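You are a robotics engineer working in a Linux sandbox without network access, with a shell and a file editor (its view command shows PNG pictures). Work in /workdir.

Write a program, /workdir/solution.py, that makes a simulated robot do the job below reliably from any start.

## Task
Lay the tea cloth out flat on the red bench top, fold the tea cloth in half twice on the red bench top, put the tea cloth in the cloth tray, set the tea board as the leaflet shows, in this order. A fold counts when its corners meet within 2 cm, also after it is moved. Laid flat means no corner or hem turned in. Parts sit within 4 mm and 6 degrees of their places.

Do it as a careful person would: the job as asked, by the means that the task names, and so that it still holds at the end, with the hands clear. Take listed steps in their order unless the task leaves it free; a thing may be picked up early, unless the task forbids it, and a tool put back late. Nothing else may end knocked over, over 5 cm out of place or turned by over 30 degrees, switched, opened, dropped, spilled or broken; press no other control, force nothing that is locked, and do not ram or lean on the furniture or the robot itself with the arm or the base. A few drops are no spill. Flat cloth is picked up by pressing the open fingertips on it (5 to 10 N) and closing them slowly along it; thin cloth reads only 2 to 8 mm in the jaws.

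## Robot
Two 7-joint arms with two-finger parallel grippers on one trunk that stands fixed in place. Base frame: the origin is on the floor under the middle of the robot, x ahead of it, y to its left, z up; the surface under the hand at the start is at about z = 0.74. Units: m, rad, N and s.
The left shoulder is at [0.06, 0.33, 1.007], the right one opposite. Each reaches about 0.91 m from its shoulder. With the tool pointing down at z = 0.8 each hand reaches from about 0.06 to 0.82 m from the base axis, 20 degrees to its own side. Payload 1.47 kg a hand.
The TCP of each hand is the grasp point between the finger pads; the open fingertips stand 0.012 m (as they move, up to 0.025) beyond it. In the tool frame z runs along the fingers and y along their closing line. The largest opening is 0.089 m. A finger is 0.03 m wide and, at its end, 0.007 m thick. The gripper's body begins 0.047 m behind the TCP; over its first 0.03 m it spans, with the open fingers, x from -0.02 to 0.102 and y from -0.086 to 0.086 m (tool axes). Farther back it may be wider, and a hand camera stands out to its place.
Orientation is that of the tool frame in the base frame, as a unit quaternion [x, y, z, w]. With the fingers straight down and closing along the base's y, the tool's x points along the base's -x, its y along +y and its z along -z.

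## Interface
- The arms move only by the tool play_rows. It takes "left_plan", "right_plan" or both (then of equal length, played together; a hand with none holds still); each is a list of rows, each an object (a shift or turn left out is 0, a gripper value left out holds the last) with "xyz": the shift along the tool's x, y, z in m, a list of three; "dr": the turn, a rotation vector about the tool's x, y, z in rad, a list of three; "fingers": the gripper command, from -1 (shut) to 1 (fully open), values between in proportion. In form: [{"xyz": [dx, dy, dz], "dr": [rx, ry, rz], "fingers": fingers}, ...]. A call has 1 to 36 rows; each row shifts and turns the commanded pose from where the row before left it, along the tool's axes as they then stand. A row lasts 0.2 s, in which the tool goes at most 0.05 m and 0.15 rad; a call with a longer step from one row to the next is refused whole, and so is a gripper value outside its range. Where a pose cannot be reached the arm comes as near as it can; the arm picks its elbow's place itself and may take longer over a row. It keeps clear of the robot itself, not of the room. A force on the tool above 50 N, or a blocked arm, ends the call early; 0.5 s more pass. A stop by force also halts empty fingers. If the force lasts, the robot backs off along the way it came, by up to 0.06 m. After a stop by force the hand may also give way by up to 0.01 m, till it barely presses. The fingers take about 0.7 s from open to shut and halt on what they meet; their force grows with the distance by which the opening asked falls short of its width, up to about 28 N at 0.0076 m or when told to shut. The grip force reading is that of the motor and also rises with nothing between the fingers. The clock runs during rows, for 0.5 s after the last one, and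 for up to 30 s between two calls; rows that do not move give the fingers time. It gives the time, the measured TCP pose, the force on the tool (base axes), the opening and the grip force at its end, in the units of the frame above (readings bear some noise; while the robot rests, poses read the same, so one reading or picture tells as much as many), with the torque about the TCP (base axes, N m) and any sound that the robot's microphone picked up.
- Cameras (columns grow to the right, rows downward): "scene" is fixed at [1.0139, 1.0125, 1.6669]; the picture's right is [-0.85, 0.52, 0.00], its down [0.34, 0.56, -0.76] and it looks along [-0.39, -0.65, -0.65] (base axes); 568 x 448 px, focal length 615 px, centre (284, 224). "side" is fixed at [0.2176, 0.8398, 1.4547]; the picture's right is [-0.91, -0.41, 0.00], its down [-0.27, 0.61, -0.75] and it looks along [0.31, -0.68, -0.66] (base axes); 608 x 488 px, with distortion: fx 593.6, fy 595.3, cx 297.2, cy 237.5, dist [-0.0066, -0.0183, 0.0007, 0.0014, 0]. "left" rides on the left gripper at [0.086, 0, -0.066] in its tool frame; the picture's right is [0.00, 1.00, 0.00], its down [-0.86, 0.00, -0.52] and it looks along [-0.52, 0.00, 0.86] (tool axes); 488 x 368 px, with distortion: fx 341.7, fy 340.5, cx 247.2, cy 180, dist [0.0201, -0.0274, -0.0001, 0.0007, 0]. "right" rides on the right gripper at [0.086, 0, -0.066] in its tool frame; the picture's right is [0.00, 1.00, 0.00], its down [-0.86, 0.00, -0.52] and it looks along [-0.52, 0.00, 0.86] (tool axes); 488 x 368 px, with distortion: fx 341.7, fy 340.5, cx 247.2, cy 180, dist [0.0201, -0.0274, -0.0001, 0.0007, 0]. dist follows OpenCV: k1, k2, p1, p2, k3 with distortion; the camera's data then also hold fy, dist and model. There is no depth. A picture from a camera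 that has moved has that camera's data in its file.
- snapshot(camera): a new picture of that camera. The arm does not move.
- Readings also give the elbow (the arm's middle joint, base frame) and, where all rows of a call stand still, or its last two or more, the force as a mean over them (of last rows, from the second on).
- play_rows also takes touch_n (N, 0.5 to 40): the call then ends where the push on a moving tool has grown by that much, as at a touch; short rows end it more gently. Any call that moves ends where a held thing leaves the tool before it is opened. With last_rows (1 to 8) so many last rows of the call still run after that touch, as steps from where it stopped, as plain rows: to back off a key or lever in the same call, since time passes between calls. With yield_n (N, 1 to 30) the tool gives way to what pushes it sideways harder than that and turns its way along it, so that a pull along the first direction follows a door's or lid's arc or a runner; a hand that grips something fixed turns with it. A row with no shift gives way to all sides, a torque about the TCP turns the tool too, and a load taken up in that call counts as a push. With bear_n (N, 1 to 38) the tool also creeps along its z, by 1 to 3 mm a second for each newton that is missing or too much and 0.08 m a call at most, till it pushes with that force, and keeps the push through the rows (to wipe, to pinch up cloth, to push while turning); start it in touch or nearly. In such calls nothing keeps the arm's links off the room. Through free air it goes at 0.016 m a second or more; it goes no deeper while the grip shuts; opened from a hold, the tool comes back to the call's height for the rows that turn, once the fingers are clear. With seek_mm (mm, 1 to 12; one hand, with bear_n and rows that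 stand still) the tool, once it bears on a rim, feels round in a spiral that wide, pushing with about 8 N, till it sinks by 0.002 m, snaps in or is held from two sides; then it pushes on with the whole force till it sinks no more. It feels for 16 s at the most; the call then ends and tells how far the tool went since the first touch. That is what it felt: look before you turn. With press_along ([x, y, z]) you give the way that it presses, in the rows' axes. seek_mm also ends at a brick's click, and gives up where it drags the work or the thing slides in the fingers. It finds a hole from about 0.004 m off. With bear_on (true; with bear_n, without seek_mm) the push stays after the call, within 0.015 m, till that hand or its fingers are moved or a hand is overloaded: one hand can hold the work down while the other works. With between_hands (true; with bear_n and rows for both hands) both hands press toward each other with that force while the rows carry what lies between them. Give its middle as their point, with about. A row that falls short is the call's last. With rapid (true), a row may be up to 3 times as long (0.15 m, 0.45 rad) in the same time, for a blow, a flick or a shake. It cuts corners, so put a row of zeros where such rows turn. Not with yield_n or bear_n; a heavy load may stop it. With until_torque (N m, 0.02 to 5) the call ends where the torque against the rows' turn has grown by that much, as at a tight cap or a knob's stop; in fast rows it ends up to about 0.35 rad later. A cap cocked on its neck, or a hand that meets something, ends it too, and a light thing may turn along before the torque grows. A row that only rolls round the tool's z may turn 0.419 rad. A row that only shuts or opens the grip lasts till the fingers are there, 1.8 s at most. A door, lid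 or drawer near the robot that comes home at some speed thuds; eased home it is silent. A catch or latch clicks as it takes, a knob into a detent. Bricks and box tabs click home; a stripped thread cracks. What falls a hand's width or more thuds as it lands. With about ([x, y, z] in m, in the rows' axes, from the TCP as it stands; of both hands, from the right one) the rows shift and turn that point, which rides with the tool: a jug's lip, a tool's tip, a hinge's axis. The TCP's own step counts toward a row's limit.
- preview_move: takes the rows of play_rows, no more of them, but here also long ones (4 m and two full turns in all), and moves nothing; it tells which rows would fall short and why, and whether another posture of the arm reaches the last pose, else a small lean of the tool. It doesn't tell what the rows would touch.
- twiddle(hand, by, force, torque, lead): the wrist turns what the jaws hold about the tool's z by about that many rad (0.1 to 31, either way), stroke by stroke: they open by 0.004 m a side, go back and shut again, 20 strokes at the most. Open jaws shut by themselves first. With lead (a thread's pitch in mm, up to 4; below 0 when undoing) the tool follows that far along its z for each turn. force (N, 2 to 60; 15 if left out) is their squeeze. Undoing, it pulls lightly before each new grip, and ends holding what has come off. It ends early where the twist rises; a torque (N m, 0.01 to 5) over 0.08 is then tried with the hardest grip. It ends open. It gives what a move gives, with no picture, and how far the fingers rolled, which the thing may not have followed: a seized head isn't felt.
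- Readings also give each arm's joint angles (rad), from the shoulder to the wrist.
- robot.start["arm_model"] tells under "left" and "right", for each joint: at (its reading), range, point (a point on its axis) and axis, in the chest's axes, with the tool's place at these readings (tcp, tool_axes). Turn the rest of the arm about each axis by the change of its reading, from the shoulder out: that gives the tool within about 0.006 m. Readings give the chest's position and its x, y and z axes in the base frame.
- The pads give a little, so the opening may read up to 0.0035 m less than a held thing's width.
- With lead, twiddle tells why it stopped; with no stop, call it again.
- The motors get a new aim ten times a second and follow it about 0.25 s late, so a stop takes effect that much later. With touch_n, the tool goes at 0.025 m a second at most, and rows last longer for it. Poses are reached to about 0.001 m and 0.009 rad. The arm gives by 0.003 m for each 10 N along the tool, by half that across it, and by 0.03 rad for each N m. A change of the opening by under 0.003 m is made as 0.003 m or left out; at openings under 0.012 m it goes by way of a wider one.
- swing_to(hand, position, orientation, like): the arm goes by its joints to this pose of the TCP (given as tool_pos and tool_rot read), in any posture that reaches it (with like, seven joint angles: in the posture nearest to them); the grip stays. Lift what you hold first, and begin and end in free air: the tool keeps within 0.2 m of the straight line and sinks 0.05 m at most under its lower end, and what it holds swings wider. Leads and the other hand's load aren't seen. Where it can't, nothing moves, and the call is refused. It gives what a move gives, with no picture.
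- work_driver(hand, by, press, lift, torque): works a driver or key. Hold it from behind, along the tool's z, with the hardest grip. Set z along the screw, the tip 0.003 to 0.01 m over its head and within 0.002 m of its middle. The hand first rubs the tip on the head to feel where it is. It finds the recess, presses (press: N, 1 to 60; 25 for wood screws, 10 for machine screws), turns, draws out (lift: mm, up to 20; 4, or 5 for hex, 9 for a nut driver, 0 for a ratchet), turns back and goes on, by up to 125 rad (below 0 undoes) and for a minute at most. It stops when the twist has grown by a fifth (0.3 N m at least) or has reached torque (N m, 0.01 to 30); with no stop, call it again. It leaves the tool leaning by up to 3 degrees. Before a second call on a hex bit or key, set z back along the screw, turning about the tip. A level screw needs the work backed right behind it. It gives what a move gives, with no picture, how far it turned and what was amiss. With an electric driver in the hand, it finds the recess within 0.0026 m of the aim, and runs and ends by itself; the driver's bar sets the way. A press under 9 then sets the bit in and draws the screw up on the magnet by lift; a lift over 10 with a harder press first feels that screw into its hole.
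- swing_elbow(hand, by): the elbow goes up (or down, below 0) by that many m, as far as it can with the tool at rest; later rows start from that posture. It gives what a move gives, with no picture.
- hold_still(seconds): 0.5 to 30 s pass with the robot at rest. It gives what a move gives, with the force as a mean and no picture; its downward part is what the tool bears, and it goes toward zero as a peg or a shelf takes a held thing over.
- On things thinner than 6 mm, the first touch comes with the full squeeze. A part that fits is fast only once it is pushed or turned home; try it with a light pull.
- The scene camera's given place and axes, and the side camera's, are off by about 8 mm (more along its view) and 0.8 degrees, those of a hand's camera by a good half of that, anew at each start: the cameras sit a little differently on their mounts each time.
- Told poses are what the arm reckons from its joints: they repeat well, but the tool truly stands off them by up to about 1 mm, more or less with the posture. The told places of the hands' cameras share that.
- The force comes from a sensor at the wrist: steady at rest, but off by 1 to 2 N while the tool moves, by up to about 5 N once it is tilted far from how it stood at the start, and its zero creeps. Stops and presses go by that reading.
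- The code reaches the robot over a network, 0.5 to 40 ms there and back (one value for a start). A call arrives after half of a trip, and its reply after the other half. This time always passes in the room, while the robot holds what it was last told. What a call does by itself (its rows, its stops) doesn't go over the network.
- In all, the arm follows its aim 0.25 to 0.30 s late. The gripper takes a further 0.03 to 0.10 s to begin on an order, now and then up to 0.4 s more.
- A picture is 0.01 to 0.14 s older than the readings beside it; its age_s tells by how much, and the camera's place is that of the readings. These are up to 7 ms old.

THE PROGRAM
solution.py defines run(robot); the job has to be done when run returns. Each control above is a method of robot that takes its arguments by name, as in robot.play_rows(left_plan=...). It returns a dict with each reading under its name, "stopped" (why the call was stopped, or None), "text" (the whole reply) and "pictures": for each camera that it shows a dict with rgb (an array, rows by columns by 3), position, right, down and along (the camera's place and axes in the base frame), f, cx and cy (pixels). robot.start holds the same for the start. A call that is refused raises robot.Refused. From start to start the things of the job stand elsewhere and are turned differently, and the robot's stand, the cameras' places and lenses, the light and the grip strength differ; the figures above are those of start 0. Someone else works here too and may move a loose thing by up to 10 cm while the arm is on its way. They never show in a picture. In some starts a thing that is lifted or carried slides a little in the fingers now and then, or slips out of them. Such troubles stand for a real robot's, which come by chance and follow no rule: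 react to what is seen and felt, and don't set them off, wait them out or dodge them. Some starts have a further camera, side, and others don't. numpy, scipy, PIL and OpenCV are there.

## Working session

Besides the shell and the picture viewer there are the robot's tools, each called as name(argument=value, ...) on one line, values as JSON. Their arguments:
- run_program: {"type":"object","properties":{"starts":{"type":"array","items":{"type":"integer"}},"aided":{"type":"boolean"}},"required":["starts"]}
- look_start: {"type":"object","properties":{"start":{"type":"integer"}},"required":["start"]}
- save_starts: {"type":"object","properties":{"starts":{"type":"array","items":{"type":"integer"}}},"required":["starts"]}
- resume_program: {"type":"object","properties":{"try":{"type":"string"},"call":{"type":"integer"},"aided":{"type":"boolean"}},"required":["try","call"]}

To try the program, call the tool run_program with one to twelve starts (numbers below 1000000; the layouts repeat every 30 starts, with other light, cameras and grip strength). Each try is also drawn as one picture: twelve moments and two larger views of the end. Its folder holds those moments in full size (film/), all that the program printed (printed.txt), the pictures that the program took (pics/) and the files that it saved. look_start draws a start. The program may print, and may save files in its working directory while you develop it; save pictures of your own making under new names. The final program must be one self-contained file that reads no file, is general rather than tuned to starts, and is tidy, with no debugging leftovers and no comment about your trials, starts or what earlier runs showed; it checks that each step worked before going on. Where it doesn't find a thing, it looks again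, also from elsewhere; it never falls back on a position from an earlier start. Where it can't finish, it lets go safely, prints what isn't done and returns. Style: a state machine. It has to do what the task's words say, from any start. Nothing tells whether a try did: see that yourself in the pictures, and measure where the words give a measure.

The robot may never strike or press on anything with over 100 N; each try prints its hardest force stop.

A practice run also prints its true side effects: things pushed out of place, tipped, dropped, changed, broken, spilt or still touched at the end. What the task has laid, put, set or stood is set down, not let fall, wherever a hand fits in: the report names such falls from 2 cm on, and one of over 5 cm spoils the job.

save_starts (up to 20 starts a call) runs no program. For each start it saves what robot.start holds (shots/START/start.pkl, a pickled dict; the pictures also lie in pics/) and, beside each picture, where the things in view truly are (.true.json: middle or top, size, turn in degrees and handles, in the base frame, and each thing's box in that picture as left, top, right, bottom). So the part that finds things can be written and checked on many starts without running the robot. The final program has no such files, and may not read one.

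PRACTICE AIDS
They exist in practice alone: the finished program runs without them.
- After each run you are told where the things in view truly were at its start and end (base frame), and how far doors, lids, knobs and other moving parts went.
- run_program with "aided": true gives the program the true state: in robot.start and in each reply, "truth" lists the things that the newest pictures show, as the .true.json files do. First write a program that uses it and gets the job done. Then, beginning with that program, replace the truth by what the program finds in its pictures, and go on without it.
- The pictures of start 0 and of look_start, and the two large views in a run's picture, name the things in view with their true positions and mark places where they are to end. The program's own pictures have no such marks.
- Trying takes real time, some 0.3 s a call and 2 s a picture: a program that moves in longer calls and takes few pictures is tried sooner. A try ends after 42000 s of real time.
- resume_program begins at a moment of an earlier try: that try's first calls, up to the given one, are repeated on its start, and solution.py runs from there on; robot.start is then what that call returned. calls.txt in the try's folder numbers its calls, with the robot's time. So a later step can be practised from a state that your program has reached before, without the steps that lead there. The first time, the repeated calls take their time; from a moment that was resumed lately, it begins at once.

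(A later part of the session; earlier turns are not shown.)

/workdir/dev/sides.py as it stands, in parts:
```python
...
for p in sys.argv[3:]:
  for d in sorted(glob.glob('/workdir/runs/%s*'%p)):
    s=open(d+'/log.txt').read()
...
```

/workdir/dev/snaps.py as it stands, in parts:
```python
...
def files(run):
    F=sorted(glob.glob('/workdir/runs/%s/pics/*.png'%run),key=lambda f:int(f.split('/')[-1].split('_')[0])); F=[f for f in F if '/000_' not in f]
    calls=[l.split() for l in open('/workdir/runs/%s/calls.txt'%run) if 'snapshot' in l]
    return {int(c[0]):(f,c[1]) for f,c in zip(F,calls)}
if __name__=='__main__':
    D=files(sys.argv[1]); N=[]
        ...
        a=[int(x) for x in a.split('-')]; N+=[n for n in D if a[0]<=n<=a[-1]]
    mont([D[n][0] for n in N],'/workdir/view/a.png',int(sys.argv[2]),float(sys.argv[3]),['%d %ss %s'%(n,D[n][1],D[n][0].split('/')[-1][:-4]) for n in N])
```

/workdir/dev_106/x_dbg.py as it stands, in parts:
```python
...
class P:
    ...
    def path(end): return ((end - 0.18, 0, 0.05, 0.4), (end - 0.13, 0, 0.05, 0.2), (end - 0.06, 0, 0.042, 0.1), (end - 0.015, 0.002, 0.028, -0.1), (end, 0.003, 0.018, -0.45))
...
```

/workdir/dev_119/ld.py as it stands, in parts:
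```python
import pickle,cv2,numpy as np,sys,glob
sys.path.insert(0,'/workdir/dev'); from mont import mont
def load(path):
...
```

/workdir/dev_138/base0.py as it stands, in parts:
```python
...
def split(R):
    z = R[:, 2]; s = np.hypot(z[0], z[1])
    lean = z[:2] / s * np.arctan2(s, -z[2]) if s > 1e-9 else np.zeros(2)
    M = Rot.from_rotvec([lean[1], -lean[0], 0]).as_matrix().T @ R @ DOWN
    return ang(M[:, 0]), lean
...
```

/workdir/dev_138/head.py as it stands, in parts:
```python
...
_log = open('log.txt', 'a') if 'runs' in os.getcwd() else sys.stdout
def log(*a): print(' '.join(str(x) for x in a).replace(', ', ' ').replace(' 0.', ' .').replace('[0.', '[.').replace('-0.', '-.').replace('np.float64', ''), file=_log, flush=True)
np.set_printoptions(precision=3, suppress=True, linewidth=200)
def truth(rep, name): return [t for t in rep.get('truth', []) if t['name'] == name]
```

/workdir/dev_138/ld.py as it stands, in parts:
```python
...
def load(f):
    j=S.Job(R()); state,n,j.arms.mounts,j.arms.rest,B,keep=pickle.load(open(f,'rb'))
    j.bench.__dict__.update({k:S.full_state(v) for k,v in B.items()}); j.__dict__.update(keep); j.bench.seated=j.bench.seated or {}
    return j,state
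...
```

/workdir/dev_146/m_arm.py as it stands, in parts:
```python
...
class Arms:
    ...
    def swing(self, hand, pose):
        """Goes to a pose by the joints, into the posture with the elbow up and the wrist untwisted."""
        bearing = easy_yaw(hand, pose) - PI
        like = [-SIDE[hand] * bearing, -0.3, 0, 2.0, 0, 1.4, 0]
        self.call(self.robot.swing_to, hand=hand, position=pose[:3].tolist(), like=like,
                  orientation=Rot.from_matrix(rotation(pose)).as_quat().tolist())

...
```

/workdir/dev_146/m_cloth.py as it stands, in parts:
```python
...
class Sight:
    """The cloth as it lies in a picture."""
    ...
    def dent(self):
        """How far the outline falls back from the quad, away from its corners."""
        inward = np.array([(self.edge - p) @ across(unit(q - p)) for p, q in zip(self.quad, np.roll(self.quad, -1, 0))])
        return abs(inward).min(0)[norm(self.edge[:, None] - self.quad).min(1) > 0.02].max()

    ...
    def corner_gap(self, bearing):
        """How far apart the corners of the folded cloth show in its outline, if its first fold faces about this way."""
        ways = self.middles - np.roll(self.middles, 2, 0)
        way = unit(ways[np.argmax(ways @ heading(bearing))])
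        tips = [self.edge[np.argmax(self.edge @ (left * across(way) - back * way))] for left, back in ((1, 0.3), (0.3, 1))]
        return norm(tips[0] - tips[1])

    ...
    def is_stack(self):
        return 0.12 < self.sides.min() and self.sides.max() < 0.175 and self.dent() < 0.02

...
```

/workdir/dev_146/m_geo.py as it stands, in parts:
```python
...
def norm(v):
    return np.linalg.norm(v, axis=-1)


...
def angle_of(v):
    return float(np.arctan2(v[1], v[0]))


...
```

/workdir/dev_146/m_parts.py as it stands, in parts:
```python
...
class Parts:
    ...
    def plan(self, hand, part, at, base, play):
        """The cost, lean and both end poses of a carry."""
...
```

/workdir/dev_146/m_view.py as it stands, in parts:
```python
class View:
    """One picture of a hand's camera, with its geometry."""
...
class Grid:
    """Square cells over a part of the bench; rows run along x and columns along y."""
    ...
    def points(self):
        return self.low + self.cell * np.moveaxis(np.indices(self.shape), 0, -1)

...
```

```bash
cd /workdir; cat > dev/trayl.py <<'E'
"""trayl.py RUNPREFIX: last tray look of each clean run, with the measures"""
import sys,json,glob; sys.path.insert(0,'/workdir/dev')
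from ld import *
from snaps import files
def view(f):
    p=json.load(open(f)); p['rgb']=cv2.imread(f[:-4]+'png')[...,::-1].copy(); return S.View(p,.089)
def last_looks(run):
    out=[]
    for n,(f,t) in files(run).items():
        f=f[:-3]+'json'
        if 'left' not in f: continue
        p=json.load(open(f)); e,a=np.array(p['position']),np.array(p['along']); d=(.74-e[2])/a[2]; at=(e+d*a)[:2]+[.06*d,0]
        if min(abs(d-.35),abs(d-.3))<.003 and abs(p['right'][1])>.97: out.append((n,f,at))
    return out
if __name__=='__main__':
  ims=[]
  for d in sorted(sum([glob.glob('/workdir/runs/%s*'%a) for a in sys.argv[1:]],[])):
    run=d.split('/')[-1]
    for n,f,at in last_looks(run)[::-1]:
        v=view(f); G=S.Grid(at-.3,at+.3,.0015)
        try: s=S.Sight(v,G,S.norm(G.points()-at)<.15,.013)
        except Exception as e: continue
        if not s.is_stack(): continue
        ways=s.middles-np.roll(s.middles,2,0)
        print(run,n,np.round(1000*s.sides),'dent %.1f'%(1000*s.dent()),'gaps',[(round(S.angle_of(w),1),round(1000*s.corner_gap(S.angle_of(w)),1)) for w in ways],'diag',np.round(1000*S.norm(s.quad[:2]-s.quad[2:])))
        G=S.Grid(s.centre-.11,s.centre+.11,.22/380); im=v.plan(G,.753)[0][::-1,::-1,::-1][:380,:380].copy(); cv2.putText(im,run,(2,12),0,.42,(0,255,255),1); ims.append(im); break
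  cols=4; ims+=[0*ims[0]]*(-len(ims)%cols)
  cv2.imwrite('/workdir/view/a.png',np.vstack([np.hstack(ims[i:i+cols]) for i in range(0,len(ims),cols)]))
E
python3 dev/trayl.py 146 | sed 's/np.float64//g'
```

```text
clock 14:21:15
146_start644 361 [135. 146. 155. 137.] dent 5.1 gaps [(1.6, (13.7)), (-3.1, (5.7)), (-1.5, (7.6)), (0.1, (3.9))] diag [199. 206.]
146_start645 846 [155. 160. 150. 148.] dent 3.4 gaps [(3.0, (5.6)), (-1.7, (7.7)), (-0.1, (13.3)), (1.4, (5.1))] diag [217. 216.]
146_start646 354 [143. 154. 146. 147.] dent 5.3 gaps [(3.0, (5.8)), (-1.7, (3.9)), (-0.2, (18.9)), (1.4, (7.8))] diag [208. 209.]
146_start647 434 [144. 155. 144. 148.] dent 3.7 gaps [(2.2, (5.7)), (-2.5, (5.6)), (-1.0, (26.6)), (0.6, (3.5))] diag [207. 211.]
146_start648 1105 [145. 144. 141. 141.] dent 1.2 gaps [(3.1, (5.7)), (-1.7, (7.4)), (-0.1, (3.8)), (1.5, (14.5))] diag [204. 199.]
146_start649 452 [139. 150. 140. 142.] dent 3.9 gaps [(2.8, (3.8)), (-1.9, (13.3)), (-0.4, (5.7)), (1.2, (4.8))] diag [202. 202.]
146_start650 1044 [141. 150. 142. 141.] dent 2.2 gaps [(2.1, (3.8)), (-2.7, (3.8)), (-1.1, (7.4)), (0.5, (12.4))] diag [205. 202.]
146_start651 486 [141. 158. 146. 147.] dent 4.7 gaps [(2.9, (5.7)), (-1.9, (15.1)), (-0.3, (5.7)), (1.3, (17.3))] diag [213. 206.]
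146_start652 354 [143. 146. 139. 139.] dent 2.9 gaps [(2.7, (7.5)), (-2.0, (5.7)), (-0.5, (3.8)), (1.1, (4.4))] diag [201. 200.]
146_start653 314 [146. 151. 149. 149.] dent 2.1 gaps [(3.0, (5.8)), (-1.7, (5.6)), (-0.2, (5.7)), (1.4, (3.9))] diag [211. 209.]
146_start654 370 [151. 153. 150. 151.] dent 1.3 gaps [(3.0, (7.5)), (-1.7, (5.8)), (-0.2, (5.7)), (1.4, (10.9))] diag [215. 213.]
146_start655 343 [145. 152. 148. 147.] dent 2.0 gaps [(2.9, (3.9)), (-1.8, (3.9)), (-0.2, (5.6)), (1.3, (6.6))] diag [210. 208.]
```

View /workdir/view/a.png

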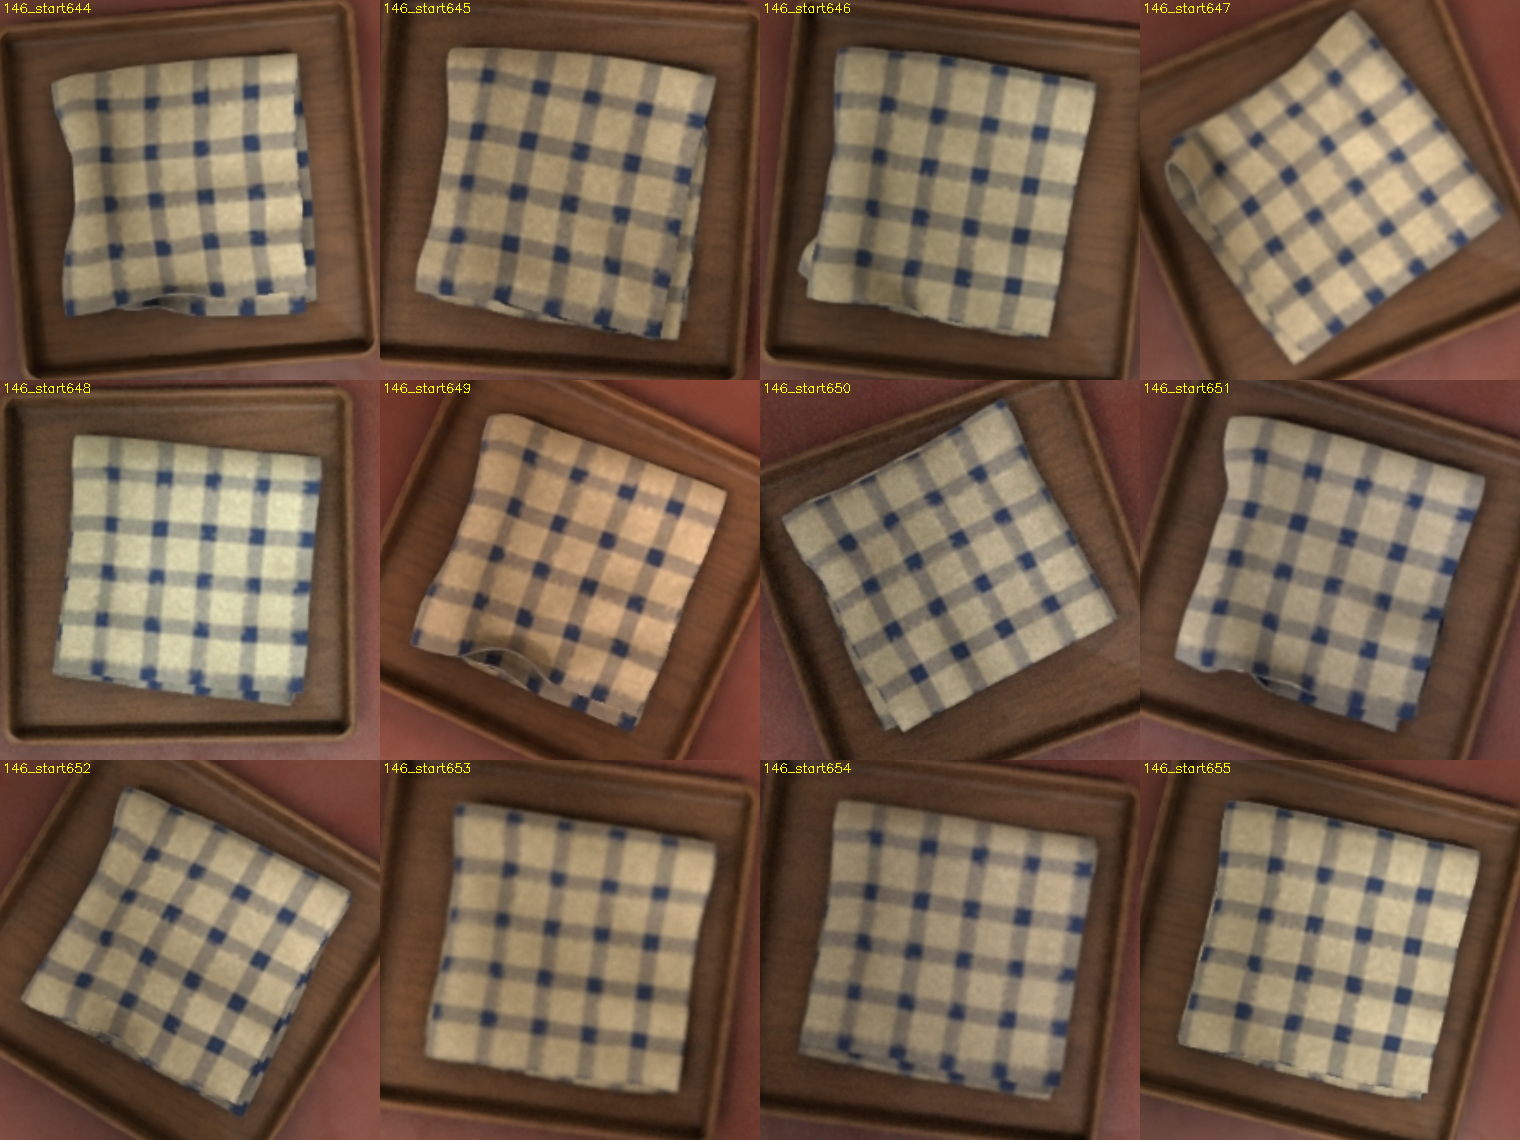

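```bash
cd /workdir; cat dev/x_dbg.py | head -90; cat dev/e30.py; cat dev/m_bench.py | sed -n 1,175p
```

```text
NAME = {'tasting cup': 'cup', 'brewing pot': 'pot', 'tea strainer': 'strainer', 'pot lid': 'lid', 'leaf caddy': 'caddy'}
def dbg(f, *args): return f(*args)
def save_o(im):
    save_o.n += 1; cv2.imwrite('o%02d.png' % save_o.n, im)
save_o.n = 0
def cl(a):
    t = truth(a.shot, 'tea cloth')
    if t: log('   cloth', np.array(t[0]['own_corners']).tolist(), 'open', t[0]['lies_open'], 'top', t[0]['top_z'])
    return np.array(t[0]['own_corners']) if t else None
def st(a, tag, hs=HANDS):
    l = a.last
    log('  ', tag, *[f"| {h[0]} {a.tip(h)} w{l[h+'_width']}" for h in hs], (l['stopped'] or '')[:20])
def scene(a):
    a.shot = a.robot.snapshot(camera='scene'); return cl(a)
def true_part(a, kind, at):
    T = [t for t in a.shot.get('truth', []) if NAME.get(t['name']) == kind.name]
    return min(T, key=lambda t: norm(np.array(t['centre'][:2]) - at)) if T else None
def part_error(a, part, tag, fresh=False):
    if fresh: save_o(a.view('left' if a.pose('left')[2] < 1 else 'right').rgb[..., ::-1])
    t = true_part(a, part.kind, part.at)
    if not fresh and (not t or norm(part.at - t['centre'][:2]) < 0.002): return
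    log(' ', part.kind.name, part.at, tag, t and (np.round(1000 * (part.at - t['centre'][:2]), 1), t['tilt'], t['foot_top_z']), 't', a.last['time'])
def held_error(a, part, at):
    v = a.view('left'); t = true_part(a, part.kind, at); save_o(v.rgb[..., ::-1])
    pickle.dump((v.__dict__, part.kind.name, at, a.pose('left'), a.shot.get('truth')), open('held%02d.pkl' % save_o.n, 'wb'))
    log('   held', t and (np.round(1000 * (t['centre'][:2] - at), 1), t['tilt'], t['foot_top_z']), 'q', np.round(a.last['left_joint angles'], 1))
def show_sight(self, v, s, G):
    a = self.arms; t = truth(a.shot, 'tea cloth'); C = np.array(t[0]['own_corners']) if t else None
    pickle.dump((v.__dict__, G.low, t), open('sight%02d.pkl' % (save_o.n + 1), 'wb'))
    im = v.plan(G, BENCH_Z + 0.002)[0][::-1, ::-1, ::-1].copy()
    def px(p): return tuple(np.round(np.array(G.shape) - 1 - (p[:2] - G.low) / G.cell).astype(int)[::-1].tolist())
    for k in s.corners:
        for e, l in k.hems: cv2.line(im, px(k.at), px(k.at + e * l), (0, 255, 0) if k.skew < 0.22 else (255, 128, 0), 1)
    if C is not None:
        for k, q in enumerate(C): cv2.circle(im, px(q), 4, (0, 255, 255), 1); cv2.putText(im, str(k), px(q + 0.005), 0, 0.5, (0, 255, 255), 1)
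        t = truth(a.shot, 'tea cloth')[0]
        cv2.putText(im, 'open %.2f top %.3f A %.2f' % (t['lies_open'], t['top_z'], s.area / .295 ** 2), (5, 390), 0, 0.6, (0, 255, 255), 1)
    mm = lambda x: np.round(1000 * np.asarray(x)).astype(int)
    save_o(im); log('  o%d' % save_o.n, 'sides', mm(s.sides), 'area %.3f' % (s.area / .295 ** 2), 'cuts', mm(s.cuts), 'dent', mm(s.dent()), 'true', C is not None and (t['lies_open'], mm(norm(C - np.roll(C, 1, 0))), mm(norm(C[:2] - C[2:]))))
    if C is not None and norm(C - C[0]).max() < 0.08: spread(a, '     ')
def pick_pairs(self, sight, pairs, skip):
    t = truth(self.arms.shot, 'tea cloth') if hasattr(self.arms, 'shot') else None
    if not t: return pairs
    C = np.array(t[0]['own_corners'])[:, :2]
    log('pairs', skip, [['%d/%d' % (np.argmin(norm(C - c)), 1000 * norm(C - c).min()) for c in p] for p in pairs])
    return pairs
def stow_depth(d): return d
def fold_path(path, length): return path
def variant():
    f = '/workdir/dev/variant.txt'; n = int(open(f).read())
    if 'runs' in os.getcwd(): open(f, 'w').write(str(n + 1))
    log('variant', n); return n
def spread(a, tag=''):
    t = truth(a.shot, 'tea cloth')
    if not t: return log(tag, 'not seen')
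    C = np.array(t[0]['own_corners']); D = C[:, None] - C[None]
    log(tag, 'max2d %.0f max3d %.0f' % (1000 * norm(D[..., :2]).max(), 1000 * norm(D).max()), np.round(1000 * (C - [*C.mean(0)[:2], .74])).astype(int).tolist(), 'top', t[0]['top_z'])
def side_shot(a, h, tag=''):
    v = a.view(h); spread(a, tag); save_o(cv2.resize(v.rgb[:300, 60:428, ::-1], (400, 326)))
def top_shot(a, h, p, tag='', d=0.3):
    a.move({h: view_pose(above(p, 0), d, PI, hand=h)}, width=OPEN); v = a.view(h); spread(a, tag)
    G = Grid(np.asarray(p) - 0.13, np.asarray(p) + 0.13, 0.0008); im = v.plan(G, BENCH_Z + 0.005)[0][::-1, ::-1, ::-1].copy()
    for t in truth(a.shot, 'tea cloth'):
        for k, q in enumerate(np.array(t['own_corners'])):
            q = v.ground(v.project(q), BENCH_Z + 0.005); px = tuple(np.round(np.array(G.shape) - 1 - (q[:2] - G.low) / G.cell).astype(int)[::-1].tolist())
            cv2.circle(im, px, 2, (0, 255, 255), -1); cv2.putText(im, str(k), (px[0] + 3, px[1] - 3), 0, 0.4, (0, 255, 255), 1)
    save_o(im); return v
def scene_spread(a, tag):
    a.shot = a.robot.snapshot(camera='scene'); spread(a, tag)
def trouble_log(job, e):
    a = job.arms; log('TROUBLE', e, a.pose('left')[:3], a.pose('right')[:3], 'call', a.robot.n)
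    if not isinstance(e, Trouble):
        import traceback; log(traceback.format_exc()[-700:])
def save_board(P, v):
    pickle.dump((v.__dict__, tuple(P.bench.board), P.arms.shot.get('truth')), open('board%02d.pkl' % len(P.bench.seated), 'wb'))
class Counted:
    """Counts the calls, so that the log names resume points."""
    def __init__(self, robot): self.robot, self.start, self.Refused, self.n = robot, robot.start, robot.Refused, 0
    def __getattr__(self, name):
        def call(**k):
            self.n += 1
            r = getattr(self.robot, name)(**k)
            if 'right_elbow' in r and r['right_elbow'][1] < -0.47: log('ELBOW', self.n, np.array(r['right_elbow']), np.array(r['right_joint angles'][:3]), np.array(r['right_tool_pos']))
            return r
        return call
def flat_state(x):
    if isinstance(x, Part): return ('Part', x.kind.name, x.at, x.base)
    if isinstance(x, Box): return ('Box',) + tuple(x)
    if isinstance(x, list): return [flat_state(y) for y in x]
    if isinstance(x, dict): return {SEATS.index(k): flat_state(y) for k, y in x.items()}
STOP_AT, RESUME, CAP, CORNER_SHOTS, RESUMED_STOP = (), {'fold': 'judge'}, 2500, False, ()
# A kind of part: the radius and height of its rim, its full height, the width at which it is gripped
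# and the fingertips' height there, and its looks (size, green, blue, hollowness) with their leeway.
Kind = namedtuple("Kind", "name count radius rim height width grip looks leeway")
POT = Kind("pot", 1, 0.029, 0.062, 0.062, 0.058, 0.035, (1.02, 0.69, 0.0, 0.65), (0.03, 0.05, 0.05, 0.25))
STRAINER = Kind("strainer", 1, 0.029, 0.045, 0.045, 0.058, 0.037, (1.015, 0.49, 0.11, 0.13), (0.03, 0.04, 0.05, 0.15))
LID = Kind("lid", 1, 0.0255, 0.009, 0.03, 0.017, 0.019, (1.02, 0.65, 0.02, -0.09), (0.03, 0.04, 0.05, 0.08))
CADDY = Kind("caddy", 1, 0.022, 0.064, 0.064, 0.044, 0.036, (0.98, 0.0, -0.3, -0.1), (0.03, 0.12, 0.1, 0.1))
CUP = Kind("cup", 4, 0.022, 0.038, 0.038, 0.044, 0.018, (1.035, 0.7, 0.0, 0.45), (0.03, 0.05, 0.05, 0.18))
KINDS = (POT, STRAINER, LID, CADDY, CUP)

BOARD_SIZE, BOARD_TOP = np.array([0.252, 0.148]), 0.022
TRAY_SIZE, TRAY_TOP = np.array([0.21, 0.21]), 0.022
LEAFLET_SIZE, LEAFLET_TOP = np.array([0.42, 0.193]), 0.27
RECESSES = np.array([  # x and y on the board, and radius
    [-0.048, 0.038, 0.0247], [0.048, 0.038, 0.0228],
    [-0.096, -0.038, 0.0137], [-0.032, -0.038, 0.0137], [0.032, -0.038, 0.0137], [0.096, -0.038, 0.0137]])
MAP = Grid([0.1, -0.9], [1.0, 1.1], 0.005)
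FAN = np.array([heading(angle) for angle in np.arange(0, 2 * PI, PI / 16)])


class Part:
    """A part, its place, the level on which it stands, how doubtful its sighting was, and how much of its rim showed."""

    def __init__(self, kind, at, base=0.0, doubt=0.0, shown=1.0):
        self.kind, self.at, self.base, self.doubt, self.shown = kind, at, base, doubt, shown


class Box(namedtuple("Box", "centre yaw size")):
    """A rectangular thing on the bench."""

    def place(self, local):
        return self.centre + turned(local, self.yaw)

    def distance(self, points):
        """How far points are outside it; below 0 within."""
        beyond = abs(turned(points - self.centre, -self.yaw)) - self.size / 2
        return norm(np.maximum(beyond, 0)) + np.minimum(beyond.max(-1), 0)


def find_box(layer, size, least):
    """The rectangle that best covers a marked patch of the map, or None."""
    half = int(norm(size) / 2 / MAP.cell) + 5
    cells = MAP.cell * np.moveaxis(np.mgrid[-half:half + 1, -half:half + 1], 0, -1)
    best, found = least, None
    for yaw in np.radians(np.arange(-135, 45 if size[0] != size[1] else -45, 2)):
        distance = Box(np.zeros(2), yaw, size).distance(cells)
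        inside = np.clip(0.5 - distance / MAP.cell, 0, 1)
        around = (1 - inside) * (distance < 0.02)
        score = cv2.filter2D(layer.astype(np.float32), -1, inside / inside.sum() - 0.5 * around / around.sum())
        if score.max() > best:
            best, found = score.max(), Box(MAP.low + MAP.cell * np.array(np.unravel_index(score.argmax(), score.shape)), yaw, size)
    return found


def colour_maps(views):
    """For each cell of the map, how many views show it, show bare bench, the board's and the tray's wood."""
    maps = np.zeros((4,) + MAP.shape)
    for view in views:
        green, blue, _ = np.moveaxis(view.tints(), -1, 0)
        yellow = green - blue
        bare = (abs(yellow) < 0.2) & (green > -0.2) & (green < 0.28)
        board = (yellow > 0.48) & (blue < -0.14) & (green > 0.24) & (green < 0.45)
        tray = (yellow > 0.22) & (yellow < 0.48) & (green > 0.08) & (green < 0.3)
        for layer, mask, height in zip(maps, (np.ones_like(bare), bare, board, tray), (0, 0, BOARD_TOP, 0.012)):
            image, shown = view.plan(MAP, BENCH_Z + height, mask.astype(np.float32))
            layer += image * shown
    return maps[0], maps[1], maps[2] / np.maximum(maps[0], 1), maps[3] / np.maximum(maps[0], 1)


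def fit_circle(grid, image, shown, centre, radius, reaches):
    """Fits a circle to the places where an image falls off outward. Also returns the share that fits."""
    for far in reaches:
        offsets = np.linspace(-far, far, 25) * grid.cell
        ways = FAN[grid.sample(shown.astype(np.float32), centre + (radius + 3 * grid.cell) * FAN) > 0.99]
        if len(ways) < 12:
            return centre, radius, 0.0
        profiles = grid.sample(image, centre + (radius + offsets[:, None]) * ways[:, None])
        points = centre + (radius + falls(profiles, offsets))[:, None] * ways
        fit = optimize.least_squares(lambda x: (norm(points - x[:2]) - x[2]) / grid.cell, np.r_[centre, radius],
                                     loss="cauchy", f_scale=0.4, x_scale=grid.cell)
        centre, radius = fit.x[:2], fit.x[2]
    return centre, radius, (abs(fit.fun) < 0.7).sum() / len(FAN)


def find_parts(view, base=0.0):
    """The parts that stand upright at a level in a picture, known by their rims."""
    level = BENCH_Z + base + 0.04
    depth = view.eye[2] - level
    corners = view.ground(np.array([[0, 0], [0, 1], [1, 0], [1, 1]]) * view.rgb.shape[1::-1], level)[:, :2]
    grid = Grid(np.maximum(corners.min(0), view.eye[:2] - 1.3 * depth), np.minimum(corners.max(0), view.eye[:2] + 1.3 * depth),
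                max(depth / view.K[0, 0], 0.0008))
    image, shown = view.plan(grid, level, view.tints())
    green, blue, light = np.moveaxis(image, -1, 0)
    pale = light + (green - blue) / 3 - blue
    edge = pale if base == 0 else abs(green + blue) + 0.6 * pale if base < 0.06 else 2 * (green - blue) + 0.3 * light
    glare = (view.plan(grid, level)[0][..., 0] > 245).astype(np.float32)
    slope = np.array(np.gradient(cv2.GaussianBlur(edge, (0, 0), 1.0))) * ndimage.binary_erosion(shown, iterations=3)
    slope = (slope / (np.hypot(*slope) + 0.03)).astype(np.float32)
    radii = np.array([kind.radius * depth / (depth + 0.04 - kind.rim) for kind in KINDS])
    guesses = np.outer(radii, 1.02 + np.array([-0.006, 0, 0.006]) / depth).ravel()
    scores = []
    for radius in guesses / grid.cell:
        steps = np.mgrid[-int(radius) - 4:int(radius) + 5, -int(radius) - 4:int(radius) + 5]
        ring = np.exp(-(np.hypot(*steps) - radius) ** 2 / 2)
        scores.append(-sum(cv2.filter2D(slope[k], -1, ring * steps[k] / radius / ring.sum()) for k in (0, 1)))
    best = np.max(scores, axis=0)
    parts = []
    for cell in np.argwhere((best == ndimage.maximum_filter(best, int(2 * radii.min() / grid.cell))) & (best > 0.33)):
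        guess = guesses[np.argmax([score[tuple(cell)] for score in scores])]
        centre, radius, share = fit_circle(grid, edge, shown, grid.low + grid.cell * cell, guess, (3.5, 2.5))

        def band(layer, inner, outer):
            return np.median(grid.sample(layer, centre + radius * np.linspace(inner, outer, 4)[:, None, None] * FAN))

        looks = band(green, 0.6, 0.9), band(blue, 0.6, 0.9), band(pale, 0.88, 0.95) - band(pale, 0.6, 0.75)
        if band(glare, 0, 0.9) > 0.5 and base < 0.06 and abs(radius / radii[KINDS.index(CADDY)] - 1) < 0.05:
            looks = CADDY.looks[1:]
        odds = [norm((np.r_[radius / size, looks] - kind.looks) / kind.leeway) for kind, size in zip(KINDS, radii)]
        if share > 0.6 and min(odds) < 4.5:
            kind = KINDS[np.argmin(odds)]
            at = view.ground(view.project(np.r_[centre, level]), BENCH_Z + base + kind.rim)[:2]
            parts.append(Part(kind, at, base, min(odds) + 8 * (1 - share) + 2 * norm(at - view.eye[:2]) / depth, share))
    return parts


def board_edges():
    """Points along the edges of the board, and the way outward at each."""
    normals = np.repeat([[1, 0], [-1, 0], [0, 1], [0, -1]], 20, axis=0)
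    along = np.tile(np.linspace(-0.9, 0.9, 20), 4)[:, None] * abs(normals[:, ::-1])
    return (normals + along) * BOARD_SIZE / 2, normals


def fit_board(views, board, mount, calibrate):
    """Fits the board to its edges in pictures from above; to calibrate, also the camera's seat on its mount."""
    points, normals = board_edges()
    level = BENCH_Z + BOARD_TOP
    spread = np.r_[0.004, 0.004, 0.008, 0.008, 0.008, 0.008] * calibrate
    state = np.r_[np.zeros(6), board.centre, board.yaw, 0]
    for far in (0.018, 0.006, 0.004):
        offsets, found = np.linspace(-far, far, 41), []
        for view in views:
            view.seat(mount + state[:6] * spread)
            lines = state[6:8] + turned(points[:, None] + offsets[:, None] * normals[:, None], state[8])
            pixels = view.project(np.dstack([lines, np.full(lines.shape[:2], level)])).astype(np.float32)
            image = cv2.GaussianBlur(view.rgb[..., 1].astype(np.float32), (0, 0), 0.7)
            shown = cv2.remap(view.clear, pixels, None, cv2.INTER_NEAREST).all(1)
            edges = points + falls(cv2.remap(image, pixels, None, cv2.INTER_CUBIC), offsets)[:, None] * normals
            found.append((view, view.project(np.c_[state[6:8] + turned(edges, state[8]), np.full(len(edges), level)]), shown))

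        def misfit(x):
            return np.concatenate([
                (((turned(view.seat(mount + x[:6] * spread).ground(pixels, level)[:, :2] - x[6:8], -x[8]) - points) * normals).sum(1)
                 - x[9])[shown] for view, pixels, shown in found])

        state = optimize.least_squares(lambda x: np.r_[misfit(x) / 0.0004, x[:6], x[9] / 0.0005], state, loss="cauchy",
                                       x_scale=np.r_[np.ones(6), 0.003, 0.003, 0.01, 0.001]).x
    if (abs(misfit(state)) < 0.0008).sum() < 40 * len(views):
        raise Trouble("the board's edges are not where they were expected")
    return Box(state[6:8], state[8], BOARD_SIZE), mount + state[:6] * spread


def recess_darkness(view, board):
    """How much darker the picture is within the recesses than around them."""
    rings = board.place(RECESSES[:, None, None, :2] + (RECESSES[:, 2, None] + [-0.003, 0.004])[..., None, None] * FAN)
    light = lookup(view.tints()[..., 2], view.project(np.concatenate([rings, np.full(rings.shape[:-1] + (1,), BENCH_Z + BOARD_TOP)], -1)))
    return np.median(light[:, 1] - light[:, 0], axis=1)


class Bench:
    """What is known of the bench top and the things on it."""

    def __init__(self, arms):
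        self.arms = arms
        self.board = self.tray = self.leaflet = self.zone = self.heap = None
        self.loose, self.seated = [], {}
```

```bash
cd /workdir; sed -n 90,140p dev/x_dbg.py; cat dev/head.py; cat dev/m_geo.py; cat dev/m_view.py
```

```text
    if isinstance(x, dict): return {SEATS.index(k): flat_state(y) for k, y in x.items()}
    return x
def full_state(x):
    if isinstance(x, list): return [full_state(y) for y in x]
    if isinstance(x, dict): return {SEATS[k]: full_state(y) for k, y in x.items()}
    if isinstance(x, tuple) and not isinstance(x[0], str): return x
    if isinstance(x, tuple) and x[0] == 'Part': return Part([k for k in KINDS if k.name == x[1]][0], *x[2:])
    if isinstance(x, tuple) and x[0] == 'Box': return Box(*x[1:])
    return x
def enter(job, state):
    import time
    a = job.arms; log('>', state, 'call', a.robot.n, 't', a.last['time'], 'wall', int(time.time() - enter.t0))
    keep = {k: v for k, v in job.__dict__.items() if isinstance(v, (str, int, float, np.ndarray, dict))}
    pickle.dump((state, a.robot.n, a.mounts, a.rest, {k: flat_state(v) for k, v in job.bench.__dict__.items() if k != 'arms'}, keep), open('state%.1f.pkl' % a.last['time'], 'wb'))
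    if job.done >= globals().get('STOP_DONE', 9) or state in STOP_AT or a.last['time'] - enter.__dict__.setdefault('s0', a.last['time']) > CAP: raise SystemExit
import time, glob
enter.t0 = time.time(); log('clock', time.strftime('%H:%M:%S'))
def restore(job, state):
    t = job.arms.last['time']
    if t < 1: return state
    F = sorted(glob.glob('/workdir/runs/*_start%d/state*.pkl' % START), key=lambda f: (round(abs(float(f.split('state')[-1][:-4]) - t), 1), f))
    state, job.arms.robot.n, job.arms.mounts, job.arms.rest, B, keep = pickle.load(open(F[0], 'rb')); log('restored', F[0], t)
    job.bench.__dict__.update({k: full_state(v) for k, v in B.items()}); job.__dict__.update(keep); job.tries = Counter(take_up=1); job.lately = Counter(); job.bench.seated = job.bench.seated or {}; job.bench.__dict__.setdefault('track', job.bench.tow_track(job.bench.fold + [-0.129, 0.074], 0, 1))
    global STOP_AT; STOP_AT = RESUMED_STOP; globals().get('on_resume', id)(job)
    return RESUME.get(state, state)
def run(robot):
    try: Job(Counted(robot)).work()
    except SystemExit: pass
    except Exception:
        import traceback; log(traceback.format_exc()[-900:])
def stow_profile(to_go, h, l): return h, l
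def stow_moves(self, poses, to_go): self.arms.move({'left': poses[1:]}, step=0.02)
def right_shot(a, p, tag, yaw=1.0, d=0.3):
    a.move({'right': view_pose(above(p, 0.01), d, yaw, -0.45, 'right')}, width=OPEN); v = a.view('right'); spread(a, tag)
    c = v.project(above(p, 0.01)).astype(int).clip([130, 100], [358, 268]); save_o(cv2.resize(v.rgb[c[1] - 100:c[1] + 100, c[0] - 130:c[0] + 130, ::-1], (520, 400), interpolation=cv2.INTER_CUBIC))
def tow_sides(b): return range(4)

def stroke_force(f): return f
import numpy as np, cv2, json, pickle, os, sys
from collections import Counter, namedtuple
from contextlib import contextmanager, suppress
from itertools import chain, permutations, product
from scipy import ndimage, optimize, spatial
from scipy.spatial.transform import Rotation as Rot
START = int(os.getcwd().split('start')[-1].split('_')[0]) if 'start' in os.getcwd() else 0
_log = open('log.txt', 'a') if 'runs' in os.getcwd() else sys.stdout
def log(*a): print(' '.join(str(x) for x in a).replace(', ', ' ').replace(' 0.', ' .').replace('[0.', '[.').replace('-0.', '-.').replace('np.float64', ''), file=_log, flush=True)
np.set_printoptions(precision=3, suppress=True, linewidth=200)
def truth(rep, name): return [t for t in rep.get('truth', []) if t['name'] == name]
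PI = np.pi
HANDS = ("left", "right")
OTHER = {"left": "right", "right": "left"}
SIDE = {"left": 1.0, "right": -1.0}
SHOULDER = {"left": np.array([0.06, 0.33, 1.007]), "right": np.array([0.06, -0.33, 1.007])}
BENCH_Z = 0.74
OPEN = 0.089
UPPER_ARM, FOREARM = 0.298, 0.351
CAMERA_AT = np.array([0.086, 0.0, -0.066])
CAMERA_AXES = np.array([[0, 1, 0], [-0.855, 0, -0.518], [-0.518, 0, 0.855]]).T
CAMERA_TILT = 0.545
HAND_BALLS = np.array([  # x, y, z in the tool frame and radius
    [0, 0, 0.005, 0.022], [0, 0.03, -0.055, 0.04], [0, -0.03, -0.055, 0.04], [0, 0, -0.11, 0.058],
    [-0.03, 0, -0.11, 0.035], [0.088, 0, -0.072, 0.03], [0, 0, -0.18, 0.05], [0, 0, -0.25, 0.06]])


class Trouble(Exception):
    """A step did not come out as it should."""


def wrap(angle):
    return (angle + PI) % (2 * PI) - PI


def norm(v):
    return np.linalg.norm(v, axis=-1)


def unit(v):
    return np.asarray(v, float) / max(norm(v), 1e-12)


def heading(angle):
    return np.array([np.cos(angle), np.sin(angle)])


def angle_of(v):
    return float(np.arctan2(v[1], v[0]))


def across(v):
    return np.array([-v[1], v[0]])


def turned(v, angle):
    return np.asarray(v, float) @ np.array([heading(angle), across(heading(angle))])


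def above(xy, height):
    return np.array([xy[0], xy[1], BENCH_Z + height])


def tip_length(width):
    """How far the fingertips stand beyond the TCP at an opening."""
    return np.sqrt(0.055 ** 2 - (width / 2 - 0.009) ** 2) - 0.030


def finger_command(width):
    return float(np.clip(2 * width / OPEN - 1, -1, 1))


# A pose is [x, y, z, yaw, lean x, lean y]. The hand's camera looks along the yaw, the
# jaws close across it, and the lean is the way in which the fingers tip from straight down.

def rotation(pose):
    lean = Rot.from_rotvec([pose[5], -pose[4], 0]).as_matrix()
    return lean @ Rot.from_euler("z", pose[3]).as_matrix() @ np.diag([-1.0, 1.0, -1.0])


def attitude(R):
    """The yaw and the lean of a tool that is turned so."""
    lean = unit(R[:2, 2]) * np.arctan2(norm(R[:2, 2]), -R[2, 2])
    return angle_of(-(Rot.from_rotvec([lean[1], -lean[0], 0]).as_matrix().T @ R)[:, 0]), lean


def easy_yaw(hand, point):
    """The yaw at which the last joint stands in the middle of its range."""
    return angle_of(point[:2] - SHOULDER[hand][:2]) + PI


def twist(hand, point, yaw):
    return wrap(yaw - easy_yaw(hand, point))


def flange_of(hand, pose):
    """Where the last joint is, seen from the shoulder."""
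    return pose[:3] - 0.2467 * rotation(pose)[:, 2] - SHOULDER[hand]


def wrist_distance(hand, pose):
    z, flange = rotation(pose)[:, 2], flange_of(hand, pose)
    return norm(flange - 0.076 * unit(flange - z * (flange @ z)))


def reach(hand, xy):
    return norm(np.asarray(xy)[..., :2] - SHOULDER[hand][:2])


def pose_at(hand, point, yaw, lean=(0, 0), beyond=0.0):
    """The pose with the spot `beyond` the TCP at a point, leaning outward if the reach needs it."""
    point = np.asarray(point, float)
    outward = unit(point[:2] - SHOULDER[hand][:2])
    for extra in np.arange(0, 0.9, 0.01):
        pose = np.r_[point, yaw, np.add(lean, extra * outward)]
        pose[:3] -= beyond * rotation(pose)[:, 2]
        if wrist_distance(hand, pose) < 0.636:
            break
    return pose


def view_pose(target, distance, yaw, tilt=CAMERA_TILT, hand=None):
    """The pose that aims a hand's camera at a target. The full tilt looks straight down; with
    the hand named, it looks as much aslant as keeps the wrist in reach and away from the shoulder."""
    outward = unit(target[:2] - SHOULDER[hand][:2]) if hand else 0
    for extra in sorted(np.arange(-0.6, 0.9, 0.02), key=abs):
        pose = np.r_[0, 0, 0, yaw, extra * outward - tilt * heading(yaw)]
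        pose[:3] = target - rotation(pose) @ (CAMERA_AT + distance * CAMERA_AXES[:, 2])
        if not hand or wrist_distance(hand, pose) < 0.63 and norm(flange_of(hand, pose)[:2]) > 0.28:
            break
    return pose


def hand_shape(width):
    """Balls that cover the hand at an opening: x, y, z in the tool frame and radius."""
    finger = [(x, y, z, radius) for x in (-0.01, 0, 0.01)
              for y, z, radius in ((0.0035, tip_length(width) - 0.004, 0.005), (0.005, 0.003, 0.006), (0.009, -0.018, 0.009))]
    finger += [(0, 0.018, -0.042, 0.017), (0, 0.02, -0.065, 0.022)]
    return np.array([(x, side * (width / 2 + y), z, radius) for x, y, z, radius in finger for side in (-1, 1)]
                    + [(0, 0, -0.085, 0.038), (0.05, 0, -0.073, 0.025), (0.085, 0, -0.073, 0.026), (0, 0, -0.13, 0.06), (0, 0, -0.2, 0.06)])


def placed(poses, shape):
    return np.array([pose[:3] + shape[:, :3] @ rotation(pose).T for pose in poses])


def arm_balls(hand, pose, elbow=None):
    """The centres and radii of balls that cover an arm. An elbow that isn't given points upward."""
    R, shoulder = rotation(pose), SHOULDER[hand]
    centres = pose[:3] + HAND_BALLS[:, :3] @ R.T
    inward = unit(shoulder - centres[-1])
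    wrist = centres[-1] + 0.076 * unit(inward - R[:, 2] * (inward @ R[:, 2]))
    if elbow is None:
        way, length = unit(wrist - shoulder), norm(wrist - shoulder)
        along = np.clip((UPPER_ARM ** 2 - FOREARM ** 2 + length ** 2) / (2 * length), -UPPER_ARM, UPPER_ARM)
        elbow = shoulder + along * way + np.sqrt(UPPER_ARM ** 2 - along ** 2) * unit([0, 0, 1] - way * way[2])
    links = np.vstack([np.linspace(wrist, elbow, 7), np.linspace(elbow, shoulder, 5)[1:]])
    return np.vstack([centres, links]), np.r_[HAND_BALLS[:, 3], np.full(len(links), 0.062)]


def arm_gap(poses):
    """The room between the two arms."""
    (a, ra), (b, rb) = (arm_balls(hand, poses[hand]) for hand in HANDS)
    return (norm(a[:, None] - b[None]) - ra[:, None] - rb[None]).min()
class View:
    """One picture of a hand's camera, with its geometry."""

    def __init__(self, picture, width, mount=np.zeros(6)):
        self.rgb = picture["rgb"]
        self.told = np.array(picture["position"], float), np.array([picture["right"], picture["down"], picture["along"]], float).T
        self.seat(mount)
        self.K = np.array([[picture["f"], 0, picture["cx"]], [0, picture.get("fy", picture["f"]), picture["cy"]], [0, 0, 1.0]])
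        self.dist = np.array(picture.get("dist", np.zeros(5)), float)
        self.clear = np.full(self.rgb.shape[:2], 255, np.uint8)
        end = tip_length(width) + 0.003
        for side in (-1, 1):
            box = [[x, side * (width / 2 + y), z] for x in (-0.018, 0.018)
                   for y, z in ((-0.003, end), (0.011, end), (-0.003, -0.05), (0.034, -0.05))]
            outline = self.pixels((np.array(box) - CAMERA_AT) @ CAMERA_AXES)
            cv2.fillConvexPoly(self.clear, cv2.convexHull(outline.astype(np.int32)), 0)

    def tints(self):
        """Green over red, blue over green, and brightness, as logarithms less those of the bench."""
        level = np.log(cv2.GaussianBlur(self.rgb.astype(np.float32), (0, 0), 0.8) + 6)
        layers = level[..., 1] - level[..., 0], level[..., 2] - level[..., 1], level.mean(-1)
        seen = self.clear > 0
        bench = seen & (layers[0] < np.percentile(layers[0][seen], 10) + 0.15)
        return np.dstack([layer - np.median(layer[bench]) for layer in layers])

    def seat(self, mount):
        """Corrects the told place of the camera by a shift and a turn in its own axes."""
        eye, axes = self.told
        self.eye, self.axes = eye + axes @ mount[:3], axes @ Rot.from_rotvec(mount[3:]).as_matrix()
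        return self

    def hide(self, centres, radii):
        """Marks what lies behind these balls as not shown."""
        seen = (centres - self.eye) @ self.axes
        for spot, pixel, radius in zip(seen, self.pixels(seen), radii):
            if spot[2] > 0.03 and norm(spot[:2]) < 1.1 * spot[2] + radius:
                size = self.K[0, 0] * radius * norm(spot) / spot[2] ** 2
                cv2.circle(self.clear, tuple(int(v) for v in pixel), int(size), 0, -1)

    def pixels(self, seen):
        depth = np.maximum(seen[..., 2], 1e-3)
        x, y = seen[..., 0] / depth, seen[..., 1] / depth
        r = np.minimum(x * x + y * y, 1.2)
        k1, k2, p1, p2, k3 = self.dist
        gain = 1 + r * (k1 + r * (k2 + r * k3))
        u = x * gain + 2 * p1 * x * y + p2 * (r + 2 * x * x)
        v = y * gain + p1 * (r + 2 * y * y) + 2 * p2 * x * y
        return np.stack([self.K[0, 0] * u + self.K[0, 2], self.K[1, 1] * v + self.K[1, 2]], -1)

    def project(self, points):
        return self.pixels((np.asarray(points, float) - self.eye) @ self.axes)

    def ground(self, pixels, z):
        """Where the rays through the pixels meet the level z."""
        pixels = np.asarray(pixels, float)
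        flat = cv2.undistortPoints(pixels.reshape(-1, 1, 2), self.K, self.dist).reshape(-1, 2)
        rays = np.c_[flat, np.ones(len(flat))] @ self.axes.T
        return (self.eye + rays * ((z - self.eye[2]) / rays[:, 2])[:, None]).reshape(pixels.shape[:-1] + (3,))

    def plan(self, grid, z, image=None):
        """The picture drawn onto a level grid, and which cells it shows."""
        pixels = self.project(np.dstack([grid.points(), np.full(grid.shape, z)])).astype(np.float32)
        return (cv2.remap(self.rgb if image is None else image, pixels, None, cv2.INTER_LINEAR),
                cv2.remap(self.clear, pixels, None, cv2.INTER_NEAREST) > 0)


class Grid:
    """Square cells over a part of the bench; rows run along x and columns along y."""

    def __init__(self, low, high, cell):
        self.low, self.cell = np.asarray(low, float), cell
        self.shape = tuple(np.ceil((np.asarray(high) - self.low) / cell).astype(int))

    def points(self):
        return self.low + self.cell * np.moveaxis(np.indices(self.shape), 0, -1)

    def polygon(self, corners):
        index = np.rint(16 * (np.asarray(corners)[:, ::-1] - self.low[::-1]) / self.cell).astype(np.int32)
        return cv2.fillPoly(np.zeros(self.shape, np.uint8), [index], 1, shift=4) > 0

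    def sample(self, image, points, outside=0.0):
        index = (np.asarray(points, float)[..., :2] - self.low) / self.cell
        values = ndimage.map_coordinates(image, index.reshape(-1, 2).T, output=np.float32, order=1, cval=outside)
        return values.reshape(index.shape[:-1])


def largest(mask):
    labels, count = ndimage.label(mask)
    return labels == 1 + np.argmax(np.bincount(labels.ravel())[1:]) if count else mask


def falls(profiles, offsets):
    """The offset at which each profile falls most steeply."""
    slope = -np.gradient(profiles, axis=1)
    weights = np.maximum(slope - 0.6 * slope.max(1, keepdims=True), 0) + 1e-9
    return (weights * offsets).sum(1) / weights.sum(1)


def lookup(image, pixels):
    index = np.moveaxis(np.rint(pixels).astype(int), -1, 0)
    return image[index[1].clip(0, image.shape[0] - 1), index[0].clip(0, image.shape[1] - 1)]
```

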